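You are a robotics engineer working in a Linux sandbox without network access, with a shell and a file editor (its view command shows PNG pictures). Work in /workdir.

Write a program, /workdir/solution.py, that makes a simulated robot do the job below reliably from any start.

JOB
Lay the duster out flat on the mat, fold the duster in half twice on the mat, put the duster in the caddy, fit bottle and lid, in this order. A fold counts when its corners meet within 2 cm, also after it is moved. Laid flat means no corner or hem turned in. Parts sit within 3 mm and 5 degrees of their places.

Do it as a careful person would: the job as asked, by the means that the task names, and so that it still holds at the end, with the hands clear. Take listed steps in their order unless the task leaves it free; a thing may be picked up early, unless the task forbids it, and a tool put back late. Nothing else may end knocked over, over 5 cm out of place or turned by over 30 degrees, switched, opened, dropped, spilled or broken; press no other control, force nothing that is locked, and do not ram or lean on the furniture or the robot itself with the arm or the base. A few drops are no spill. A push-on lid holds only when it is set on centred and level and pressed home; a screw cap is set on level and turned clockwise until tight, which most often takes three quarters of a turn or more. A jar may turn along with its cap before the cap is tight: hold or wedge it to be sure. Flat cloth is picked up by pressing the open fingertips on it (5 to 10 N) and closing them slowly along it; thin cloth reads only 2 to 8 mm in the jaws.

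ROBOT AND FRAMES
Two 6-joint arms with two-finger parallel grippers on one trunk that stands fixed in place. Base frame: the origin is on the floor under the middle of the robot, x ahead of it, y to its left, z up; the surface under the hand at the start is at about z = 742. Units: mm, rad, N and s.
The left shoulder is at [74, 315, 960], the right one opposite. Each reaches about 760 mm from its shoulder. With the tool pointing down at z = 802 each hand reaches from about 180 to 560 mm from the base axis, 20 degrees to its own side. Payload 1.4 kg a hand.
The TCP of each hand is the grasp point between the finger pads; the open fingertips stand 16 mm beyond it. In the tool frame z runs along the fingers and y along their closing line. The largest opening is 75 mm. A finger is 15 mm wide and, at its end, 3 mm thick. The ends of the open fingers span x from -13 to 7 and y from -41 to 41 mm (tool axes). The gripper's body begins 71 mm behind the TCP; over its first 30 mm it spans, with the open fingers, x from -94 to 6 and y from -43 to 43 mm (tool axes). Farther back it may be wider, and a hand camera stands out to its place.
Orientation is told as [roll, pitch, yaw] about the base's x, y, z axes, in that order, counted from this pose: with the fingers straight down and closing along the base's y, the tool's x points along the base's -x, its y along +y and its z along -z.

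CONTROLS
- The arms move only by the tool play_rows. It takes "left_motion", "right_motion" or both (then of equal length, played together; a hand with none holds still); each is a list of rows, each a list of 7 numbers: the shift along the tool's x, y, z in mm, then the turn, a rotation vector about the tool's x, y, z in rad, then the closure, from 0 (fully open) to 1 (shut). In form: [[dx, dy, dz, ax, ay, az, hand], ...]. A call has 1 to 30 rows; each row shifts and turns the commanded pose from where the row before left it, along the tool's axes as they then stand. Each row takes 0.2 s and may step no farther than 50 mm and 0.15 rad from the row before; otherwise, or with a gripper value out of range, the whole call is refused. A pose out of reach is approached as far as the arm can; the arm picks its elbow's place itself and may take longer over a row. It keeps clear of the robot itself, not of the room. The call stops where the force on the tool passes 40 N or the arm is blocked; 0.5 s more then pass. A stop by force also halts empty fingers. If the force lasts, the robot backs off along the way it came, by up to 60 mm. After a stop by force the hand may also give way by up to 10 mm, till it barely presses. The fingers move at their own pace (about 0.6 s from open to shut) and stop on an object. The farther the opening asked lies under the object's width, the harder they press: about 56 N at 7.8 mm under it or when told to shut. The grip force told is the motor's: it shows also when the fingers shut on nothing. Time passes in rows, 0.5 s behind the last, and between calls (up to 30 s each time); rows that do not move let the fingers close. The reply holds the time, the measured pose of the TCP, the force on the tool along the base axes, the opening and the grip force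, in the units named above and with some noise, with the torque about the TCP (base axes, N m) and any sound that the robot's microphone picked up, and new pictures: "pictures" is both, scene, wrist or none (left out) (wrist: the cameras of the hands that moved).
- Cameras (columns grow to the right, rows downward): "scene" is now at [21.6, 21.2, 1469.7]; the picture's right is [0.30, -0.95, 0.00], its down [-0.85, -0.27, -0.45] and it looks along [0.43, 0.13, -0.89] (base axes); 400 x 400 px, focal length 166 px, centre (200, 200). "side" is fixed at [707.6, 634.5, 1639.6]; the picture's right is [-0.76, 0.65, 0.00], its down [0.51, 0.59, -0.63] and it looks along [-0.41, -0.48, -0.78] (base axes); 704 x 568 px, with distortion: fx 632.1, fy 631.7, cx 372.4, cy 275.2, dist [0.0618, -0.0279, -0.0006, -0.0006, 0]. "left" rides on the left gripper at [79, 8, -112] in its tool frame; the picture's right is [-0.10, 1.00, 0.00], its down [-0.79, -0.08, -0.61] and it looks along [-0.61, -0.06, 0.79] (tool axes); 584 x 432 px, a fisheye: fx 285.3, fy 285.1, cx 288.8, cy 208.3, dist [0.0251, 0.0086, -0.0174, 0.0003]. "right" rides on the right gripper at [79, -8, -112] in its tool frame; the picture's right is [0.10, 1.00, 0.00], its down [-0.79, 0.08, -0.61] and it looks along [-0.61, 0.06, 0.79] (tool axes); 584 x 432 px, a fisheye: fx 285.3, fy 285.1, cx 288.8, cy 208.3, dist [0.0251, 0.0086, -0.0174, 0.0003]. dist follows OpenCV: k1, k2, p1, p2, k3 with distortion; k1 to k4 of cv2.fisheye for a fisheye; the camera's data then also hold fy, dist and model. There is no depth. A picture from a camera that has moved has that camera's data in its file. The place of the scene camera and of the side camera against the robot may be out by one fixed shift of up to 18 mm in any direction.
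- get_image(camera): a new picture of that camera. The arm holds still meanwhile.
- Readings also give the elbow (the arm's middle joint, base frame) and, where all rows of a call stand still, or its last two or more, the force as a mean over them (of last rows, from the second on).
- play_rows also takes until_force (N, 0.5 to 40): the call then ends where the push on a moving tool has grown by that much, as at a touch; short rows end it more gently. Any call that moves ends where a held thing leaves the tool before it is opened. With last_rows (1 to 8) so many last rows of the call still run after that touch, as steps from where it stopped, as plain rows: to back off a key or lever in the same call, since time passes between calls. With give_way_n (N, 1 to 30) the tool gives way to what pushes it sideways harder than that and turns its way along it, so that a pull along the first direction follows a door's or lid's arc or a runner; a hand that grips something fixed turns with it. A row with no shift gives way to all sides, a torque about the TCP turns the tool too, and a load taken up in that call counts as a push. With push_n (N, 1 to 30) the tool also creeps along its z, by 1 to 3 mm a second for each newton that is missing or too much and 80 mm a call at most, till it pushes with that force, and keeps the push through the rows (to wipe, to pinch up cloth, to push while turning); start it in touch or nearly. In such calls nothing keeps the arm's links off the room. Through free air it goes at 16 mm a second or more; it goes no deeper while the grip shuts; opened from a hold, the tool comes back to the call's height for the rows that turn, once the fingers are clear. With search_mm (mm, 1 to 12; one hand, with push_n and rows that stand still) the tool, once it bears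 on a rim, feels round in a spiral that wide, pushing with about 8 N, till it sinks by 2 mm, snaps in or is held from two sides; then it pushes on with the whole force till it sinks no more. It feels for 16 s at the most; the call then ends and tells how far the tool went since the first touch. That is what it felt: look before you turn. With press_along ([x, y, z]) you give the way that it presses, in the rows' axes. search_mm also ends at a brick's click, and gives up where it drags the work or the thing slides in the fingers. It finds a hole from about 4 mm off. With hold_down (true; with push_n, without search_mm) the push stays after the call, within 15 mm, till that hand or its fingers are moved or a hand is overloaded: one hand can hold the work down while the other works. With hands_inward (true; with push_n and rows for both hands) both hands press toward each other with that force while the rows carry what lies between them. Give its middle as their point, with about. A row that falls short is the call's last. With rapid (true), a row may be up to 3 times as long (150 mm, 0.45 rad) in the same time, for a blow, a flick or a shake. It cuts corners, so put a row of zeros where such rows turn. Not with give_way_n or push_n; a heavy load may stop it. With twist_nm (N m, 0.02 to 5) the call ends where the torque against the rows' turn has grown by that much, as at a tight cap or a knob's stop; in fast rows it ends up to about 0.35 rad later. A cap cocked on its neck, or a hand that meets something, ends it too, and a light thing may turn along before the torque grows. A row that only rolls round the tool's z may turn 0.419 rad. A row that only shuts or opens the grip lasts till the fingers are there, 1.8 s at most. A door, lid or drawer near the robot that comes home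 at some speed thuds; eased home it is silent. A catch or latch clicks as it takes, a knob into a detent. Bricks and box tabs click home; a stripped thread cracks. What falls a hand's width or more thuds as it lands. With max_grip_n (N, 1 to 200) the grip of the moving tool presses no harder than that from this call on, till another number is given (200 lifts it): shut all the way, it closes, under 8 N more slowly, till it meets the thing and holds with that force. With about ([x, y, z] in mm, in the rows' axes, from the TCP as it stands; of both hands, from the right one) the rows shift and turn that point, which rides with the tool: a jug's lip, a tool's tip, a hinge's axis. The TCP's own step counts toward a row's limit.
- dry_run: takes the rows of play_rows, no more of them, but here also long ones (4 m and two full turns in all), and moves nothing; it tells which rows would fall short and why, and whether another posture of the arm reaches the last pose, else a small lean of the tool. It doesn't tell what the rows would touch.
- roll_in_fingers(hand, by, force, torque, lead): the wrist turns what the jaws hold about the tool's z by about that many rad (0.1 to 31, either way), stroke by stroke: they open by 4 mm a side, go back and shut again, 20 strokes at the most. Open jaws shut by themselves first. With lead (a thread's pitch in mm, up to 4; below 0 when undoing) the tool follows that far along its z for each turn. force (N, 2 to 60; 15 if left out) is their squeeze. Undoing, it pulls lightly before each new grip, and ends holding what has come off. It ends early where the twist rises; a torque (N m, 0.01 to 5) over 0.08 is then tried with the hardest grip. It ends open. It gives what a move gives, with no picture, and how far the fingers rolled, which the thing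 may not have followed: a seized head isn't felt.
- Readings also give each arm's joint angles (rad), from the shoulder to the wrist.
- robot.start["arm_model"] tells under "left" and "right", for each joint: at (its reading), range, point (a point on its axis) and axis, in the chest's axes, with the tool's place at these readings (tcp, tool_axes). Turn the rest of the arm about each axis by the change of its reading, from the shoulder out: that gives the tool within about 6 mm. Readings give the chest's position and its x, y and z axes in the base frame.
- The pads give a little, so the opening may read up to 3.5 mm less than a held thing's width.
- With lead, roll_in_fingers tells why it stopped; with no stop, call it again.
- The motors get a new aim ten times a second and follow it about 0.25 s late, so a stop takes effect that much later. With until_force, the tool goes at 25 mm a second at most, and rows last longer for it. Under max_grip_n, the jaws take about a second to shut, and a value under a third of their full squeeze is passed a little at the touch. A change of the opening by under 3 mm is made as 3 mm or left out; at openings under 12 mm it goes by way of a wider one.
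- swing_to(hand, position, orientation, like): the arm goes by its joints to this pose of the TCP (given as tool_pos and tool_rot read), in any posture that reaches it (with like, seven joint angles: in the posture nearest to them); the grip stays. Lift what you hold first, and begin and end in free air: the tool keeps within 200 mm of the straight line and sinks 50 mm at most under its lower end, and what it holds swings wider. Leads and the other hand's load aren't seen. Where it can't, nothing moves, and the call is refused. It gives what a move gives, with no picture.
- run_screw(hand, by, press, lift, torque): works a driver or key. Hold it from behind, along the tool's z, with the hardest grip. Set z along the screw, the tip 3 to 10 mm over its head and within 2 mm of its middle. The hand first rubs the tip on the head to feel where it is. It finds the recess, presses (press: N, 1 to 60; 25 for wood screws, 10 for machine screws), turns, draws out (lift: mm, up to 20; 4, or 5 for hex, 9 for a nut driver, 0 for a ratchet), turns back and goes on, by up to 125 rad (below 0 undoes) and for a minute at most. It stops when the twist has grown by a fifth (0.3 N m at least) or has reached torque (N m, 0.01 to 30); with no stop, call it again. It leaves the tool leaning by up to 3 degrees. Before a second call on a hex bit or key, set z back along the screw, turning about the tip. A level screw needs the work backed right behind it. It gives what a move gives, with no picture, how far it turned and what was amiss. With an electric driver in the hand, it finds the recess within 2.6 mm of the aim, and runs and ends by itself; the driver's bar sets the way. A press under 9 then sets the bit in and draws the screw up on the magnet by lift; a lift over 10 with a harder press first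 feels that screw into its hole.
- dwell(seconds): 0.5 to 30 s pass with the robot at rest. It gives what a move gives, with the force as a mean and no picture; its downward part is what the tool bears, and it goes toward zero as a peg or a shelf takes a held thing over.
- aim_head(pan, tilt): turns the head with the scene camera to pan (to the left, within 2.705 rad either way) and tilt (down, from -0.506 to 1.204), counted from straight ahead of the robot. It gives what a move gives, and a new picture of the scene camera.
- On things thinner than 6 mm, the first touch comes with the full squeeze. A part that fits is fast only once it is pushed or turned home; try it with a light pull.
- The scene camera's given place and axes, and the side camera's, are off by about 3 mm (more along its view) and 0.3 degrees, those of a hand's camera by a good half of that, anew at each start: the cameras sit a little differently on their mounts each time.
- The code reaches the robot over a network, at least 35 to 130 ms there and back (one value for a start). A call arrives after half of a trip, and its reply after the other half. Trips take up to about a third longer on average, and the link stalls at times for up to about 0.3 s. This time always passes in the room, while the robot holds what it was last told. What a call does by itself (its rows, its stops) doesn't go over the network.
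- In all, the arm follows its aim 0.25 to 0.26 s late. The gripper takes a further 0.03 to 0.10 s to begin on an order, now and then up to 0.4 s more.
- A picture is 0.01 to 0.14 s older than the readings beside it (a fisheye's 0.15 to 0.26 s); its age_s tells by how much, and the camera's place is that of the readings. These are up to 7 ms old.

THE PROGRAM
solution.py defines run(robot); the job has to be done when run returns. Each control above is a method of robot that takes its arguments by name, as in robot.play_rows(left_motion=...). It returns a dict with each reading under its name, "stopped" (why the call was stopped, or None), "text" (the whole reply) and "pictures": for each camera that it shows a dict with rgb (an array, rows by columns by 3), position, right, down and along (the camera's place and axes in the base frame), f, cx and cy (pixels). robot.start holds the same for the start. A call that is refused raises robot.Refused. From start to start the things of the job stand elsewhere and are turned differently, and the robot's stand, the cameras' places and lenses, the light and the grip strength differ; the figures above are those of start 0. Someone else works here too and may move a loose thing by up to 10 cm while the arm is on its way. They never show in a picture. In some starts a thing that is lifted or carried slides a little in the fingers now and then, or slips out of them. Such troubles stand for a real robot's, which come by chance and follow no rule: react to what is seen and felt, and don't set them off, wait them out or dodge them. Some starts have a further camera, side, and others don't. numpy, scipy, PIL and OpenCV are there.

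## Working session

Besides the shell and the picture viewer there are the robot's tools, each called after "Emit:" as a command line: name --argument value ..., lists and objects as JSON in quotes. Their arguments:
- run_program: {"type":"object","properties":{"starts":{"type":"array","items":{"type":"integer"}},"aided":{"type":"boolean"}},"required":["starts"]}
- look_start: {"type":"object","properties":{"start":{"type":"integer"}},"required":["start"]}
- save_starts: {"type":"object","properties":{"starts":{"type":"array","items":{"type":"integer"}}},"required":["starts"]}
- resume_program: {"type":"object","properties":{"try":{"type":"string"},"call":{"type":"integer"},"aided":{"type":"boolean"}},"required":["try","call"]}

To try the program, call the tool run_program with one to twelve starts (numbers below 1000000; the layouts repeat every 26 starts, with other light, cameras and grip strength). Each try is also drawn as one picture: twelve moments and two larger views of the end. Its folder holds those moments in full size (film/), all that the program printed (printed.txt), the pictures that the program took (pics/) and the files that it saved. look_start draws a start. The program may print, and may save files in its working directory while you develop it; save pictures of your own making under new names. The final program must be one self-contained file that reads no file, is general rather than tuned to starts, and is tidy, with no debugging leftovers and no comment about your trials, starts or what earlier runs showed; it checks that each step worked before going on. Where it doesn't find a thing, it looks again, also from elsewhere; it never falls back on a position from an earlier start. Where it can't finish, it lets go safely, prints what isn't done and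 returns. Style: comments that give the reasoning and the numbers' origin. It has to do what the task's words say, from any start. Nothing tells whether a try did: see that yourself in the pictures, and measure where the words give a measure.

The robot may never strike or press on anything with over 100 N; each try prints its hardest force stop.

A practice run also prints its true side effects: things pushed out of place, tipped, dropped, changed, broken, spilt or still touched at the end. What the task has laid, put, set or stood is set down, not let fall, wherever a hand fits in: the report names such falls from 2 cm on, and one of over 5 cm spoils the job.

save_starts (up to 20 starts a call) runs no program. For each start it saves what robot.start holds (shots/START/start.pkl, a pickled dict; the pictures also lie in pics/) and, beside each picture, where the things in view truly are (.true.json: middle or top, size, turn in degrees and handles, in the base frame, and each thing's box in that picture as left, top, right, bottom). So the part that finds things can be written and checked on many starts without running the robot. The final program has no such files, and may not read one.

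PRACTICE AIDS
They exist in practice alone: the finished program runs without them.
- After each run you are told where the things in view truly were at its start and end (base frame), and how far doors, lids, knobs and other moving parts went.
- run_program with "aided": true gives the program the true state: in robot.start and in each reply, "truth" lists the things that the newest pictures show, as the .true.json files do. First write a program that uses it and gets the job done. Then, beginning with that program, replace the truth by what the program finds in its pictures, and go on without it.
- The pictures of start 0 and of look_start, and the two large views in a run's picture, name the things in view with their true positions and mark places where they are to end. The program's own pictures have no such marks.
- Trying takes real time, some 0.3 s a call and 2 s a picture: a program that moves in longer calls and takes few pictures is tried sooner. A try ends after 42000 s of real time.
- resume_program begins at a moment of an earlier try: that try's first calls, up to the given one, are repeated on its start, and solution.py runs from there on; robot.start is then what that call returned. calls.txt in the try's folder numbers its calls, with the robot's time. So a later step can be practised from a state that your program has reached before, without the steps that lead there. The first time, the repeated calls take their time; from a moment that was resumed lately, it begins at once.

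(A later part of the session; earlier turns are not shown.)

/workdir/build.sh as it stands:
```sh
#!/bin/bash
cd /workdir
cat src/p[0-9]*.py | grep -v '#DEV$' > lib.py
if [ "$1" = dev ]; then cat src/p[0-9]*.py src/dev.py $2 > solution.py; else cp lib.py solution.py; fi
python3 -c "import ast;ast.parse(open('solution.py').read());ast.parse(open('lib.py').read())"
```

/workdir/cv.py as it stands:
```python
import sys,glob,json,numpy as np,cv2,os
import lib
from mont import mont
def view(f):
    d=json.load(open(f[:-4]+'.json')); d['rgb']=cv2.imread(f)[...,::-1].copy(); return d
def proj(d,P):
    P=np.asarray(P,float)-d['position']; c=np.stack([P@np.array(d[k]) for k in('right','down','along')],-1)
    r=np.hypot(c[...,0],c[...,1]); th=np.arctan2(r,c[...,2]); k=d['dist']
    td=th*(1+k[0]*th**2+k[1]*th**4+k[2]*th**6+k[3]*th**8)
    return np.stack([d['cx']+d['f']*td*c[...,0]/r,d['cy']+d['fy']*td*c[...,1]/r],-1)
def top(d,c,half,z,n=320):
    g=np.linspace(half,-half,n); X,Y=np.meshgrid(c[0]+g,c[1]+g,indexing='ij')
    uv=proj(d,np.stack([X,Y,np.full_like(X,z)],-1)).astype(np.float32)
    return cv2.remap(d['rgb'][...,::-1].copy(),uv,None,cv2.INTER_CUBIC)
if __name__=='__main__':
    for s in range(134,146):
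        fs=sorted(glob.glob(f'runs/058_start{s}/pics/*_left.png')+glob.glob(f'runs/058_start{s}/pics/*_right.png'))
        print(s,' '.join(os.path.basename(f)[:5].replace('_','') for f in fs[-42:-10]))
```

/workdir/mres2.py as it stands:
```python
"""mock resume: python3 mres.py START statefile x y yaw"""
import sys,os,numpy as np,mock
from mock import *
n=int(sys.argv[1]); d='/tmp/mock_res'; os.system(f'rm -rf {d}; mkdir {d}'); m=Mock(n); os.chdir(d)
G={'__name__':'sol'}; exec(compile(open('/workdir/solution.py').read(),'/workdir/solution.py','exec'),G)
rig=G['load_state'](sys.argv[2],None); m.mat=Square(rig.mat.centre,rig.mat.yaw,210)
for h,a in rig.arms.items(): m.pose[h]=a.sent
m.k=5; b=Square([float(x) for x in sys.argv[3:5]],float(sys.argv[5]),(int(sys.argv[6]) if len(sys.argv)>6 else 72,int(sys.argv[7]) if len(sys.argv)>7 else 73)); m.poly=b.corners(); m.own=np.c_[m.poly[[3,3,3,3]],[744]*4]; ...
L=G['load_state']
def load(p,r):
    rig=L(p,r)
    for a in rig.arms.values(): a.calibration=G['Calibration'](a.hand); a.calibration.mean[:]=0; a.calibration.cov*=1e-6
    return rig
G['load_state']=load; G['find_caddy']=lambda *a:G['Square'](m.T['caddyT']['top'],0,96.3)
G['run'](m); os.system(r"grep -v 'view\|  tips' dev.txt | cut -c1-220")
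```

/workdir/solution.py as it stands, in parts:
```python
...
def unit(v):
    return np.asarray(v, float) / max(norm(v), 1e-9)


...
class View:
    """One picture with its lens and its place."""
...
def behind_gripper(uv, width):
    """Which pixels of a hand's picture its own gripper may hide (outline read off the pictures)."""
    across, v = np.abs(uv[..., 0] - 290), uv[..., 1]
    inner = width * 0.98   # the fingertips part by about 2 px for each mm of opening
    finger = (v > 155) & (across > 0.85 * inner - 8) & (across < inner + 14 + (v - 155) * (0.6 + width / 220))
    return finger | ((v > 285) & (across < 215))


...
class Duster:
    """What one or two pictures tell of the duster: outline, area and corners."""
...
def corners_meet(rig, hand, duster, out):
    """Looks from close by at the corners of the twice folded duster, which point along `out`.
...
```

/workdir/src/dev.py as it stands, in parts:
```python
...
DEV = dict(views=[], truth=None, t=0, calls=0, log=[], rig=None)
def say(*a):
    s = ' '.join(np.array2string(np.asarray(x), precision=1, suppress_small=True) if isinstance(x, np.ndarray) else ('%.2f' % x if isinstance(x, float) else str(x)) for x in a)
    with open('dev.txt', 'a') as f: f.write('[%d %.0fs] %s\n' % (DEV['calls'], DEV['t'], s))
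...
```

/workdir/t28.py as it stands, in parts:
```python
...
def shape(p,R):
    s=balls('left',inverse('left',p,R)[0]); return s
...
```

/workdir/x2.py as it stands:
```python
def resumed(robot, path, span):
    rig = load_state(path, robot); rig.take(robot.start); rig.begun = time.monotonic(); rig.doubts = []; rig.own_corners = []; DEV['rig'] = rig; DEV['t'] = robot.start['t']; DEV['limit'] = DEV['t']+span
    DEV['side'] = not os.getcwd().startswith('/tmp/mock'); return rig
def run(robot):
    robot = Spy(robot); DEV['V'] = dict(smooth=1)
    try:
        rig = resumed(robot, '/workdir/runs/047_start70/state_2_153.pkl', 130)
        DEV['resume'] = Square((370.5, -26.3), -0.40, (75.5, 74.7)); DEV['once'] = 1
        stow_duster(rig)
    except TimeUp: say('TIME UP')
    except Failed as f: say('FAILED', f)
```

```bash
cd /workdir; ./build.sh dev x2.py; timeout 120 python3 mres2.py 18 /workdir/runs/047_start70/state_2_153.pkl 370.5 -26.3 -0.40 73 2>&1 | tail -2 | cut -c1-140; ./build.sh
cat > t139.py <<'EOF'
from cv import view as jview
import solution as S, numpy as np
class R:
    def time_left(self): return 30000
K={167:658,168:395,169:890,160:389,162:504,163:231,164:608,166:817}
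T={167:(490,-245),168:(440,-195),169:(440,-345),160:(390,-345),162:(440,-295),163:(340,-245),164:(390,-295),166:(440,-245)}
def V(s,k):
    v=S.View(jview(f'runs/060_start{s}/pics/{k:03d}_right.png')); r,c=v.rgb.shape[:2]
    v.covered=S.behind_gripper(np.stack(np.meshgrid(np.arange(c),np.arange(r)),-1),0.0); return v
for s,k in K.items():
    S.look_at=lambda *a,**kw:[V(s,k)]
    print(s,end=' '); print('  ->',S.corners_meet(R(),'right',S.Duster([V(s,k-2)],np.array(T[s],float),170),S.unit(np.array([-1.,1]))))
EOF
timeout 60 python3 t139.py | paste - -; diff runs/060_start160/solution.py solution.py; grep -c "DEV\|say(\|open(\|truth\|pickle" solution.py; grep -n "^import\|^from" solution.py | tr '\n' ' '
```

```text
The duster's corners are seen 0 mm apart.
The duster's corners are seen 1 mm apart.
167 The duster's corners are seen 26 mm apart.	  -> False
168 The duster's corners are seen 22 mm apart.	  -> False
169 The duster's corners are seen 6 mm apart.	  -> True
160 The duster's corners are seen 8 mm apart.	  -> True
162 The duster's corners are seen 25 mm apart.	  -> False
163 The duster's corners are seen 18 mm apart.	  -> False
164 The duster's corners are seen 9 mm apart.	  -> True
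166 The duster's corners are seen 9 mm apart.	  -> True
679c679
<     BUDGET = 11000.0    # s by the clock; a try is cut off after 42000
---
>     BUDGET = 39000.0    # s by the clock; a try is cut off after 42000
2382a2383,2386
>     # A top layer that juts out hides the corners under it, but its side is longer by half as much.
>     # That of a neat fold is half the duster's, and seems 3 mm more as it lies raised.
>     side = norm(duster.border[np.argmin(duster.border @ left_of(out))] - tip)
>     apart = max(apart, 2 * (side - DUSTER / 2 - 3))
0
1:import re 2:import time 3:from itertools import permutations, product 5:import cv2 6:import numpy as np 7:from scipy import ndimage 8:from scipy.optimize import least_squares, lsq_linear 9:from scipy.spatial.transform import Rotation 
```

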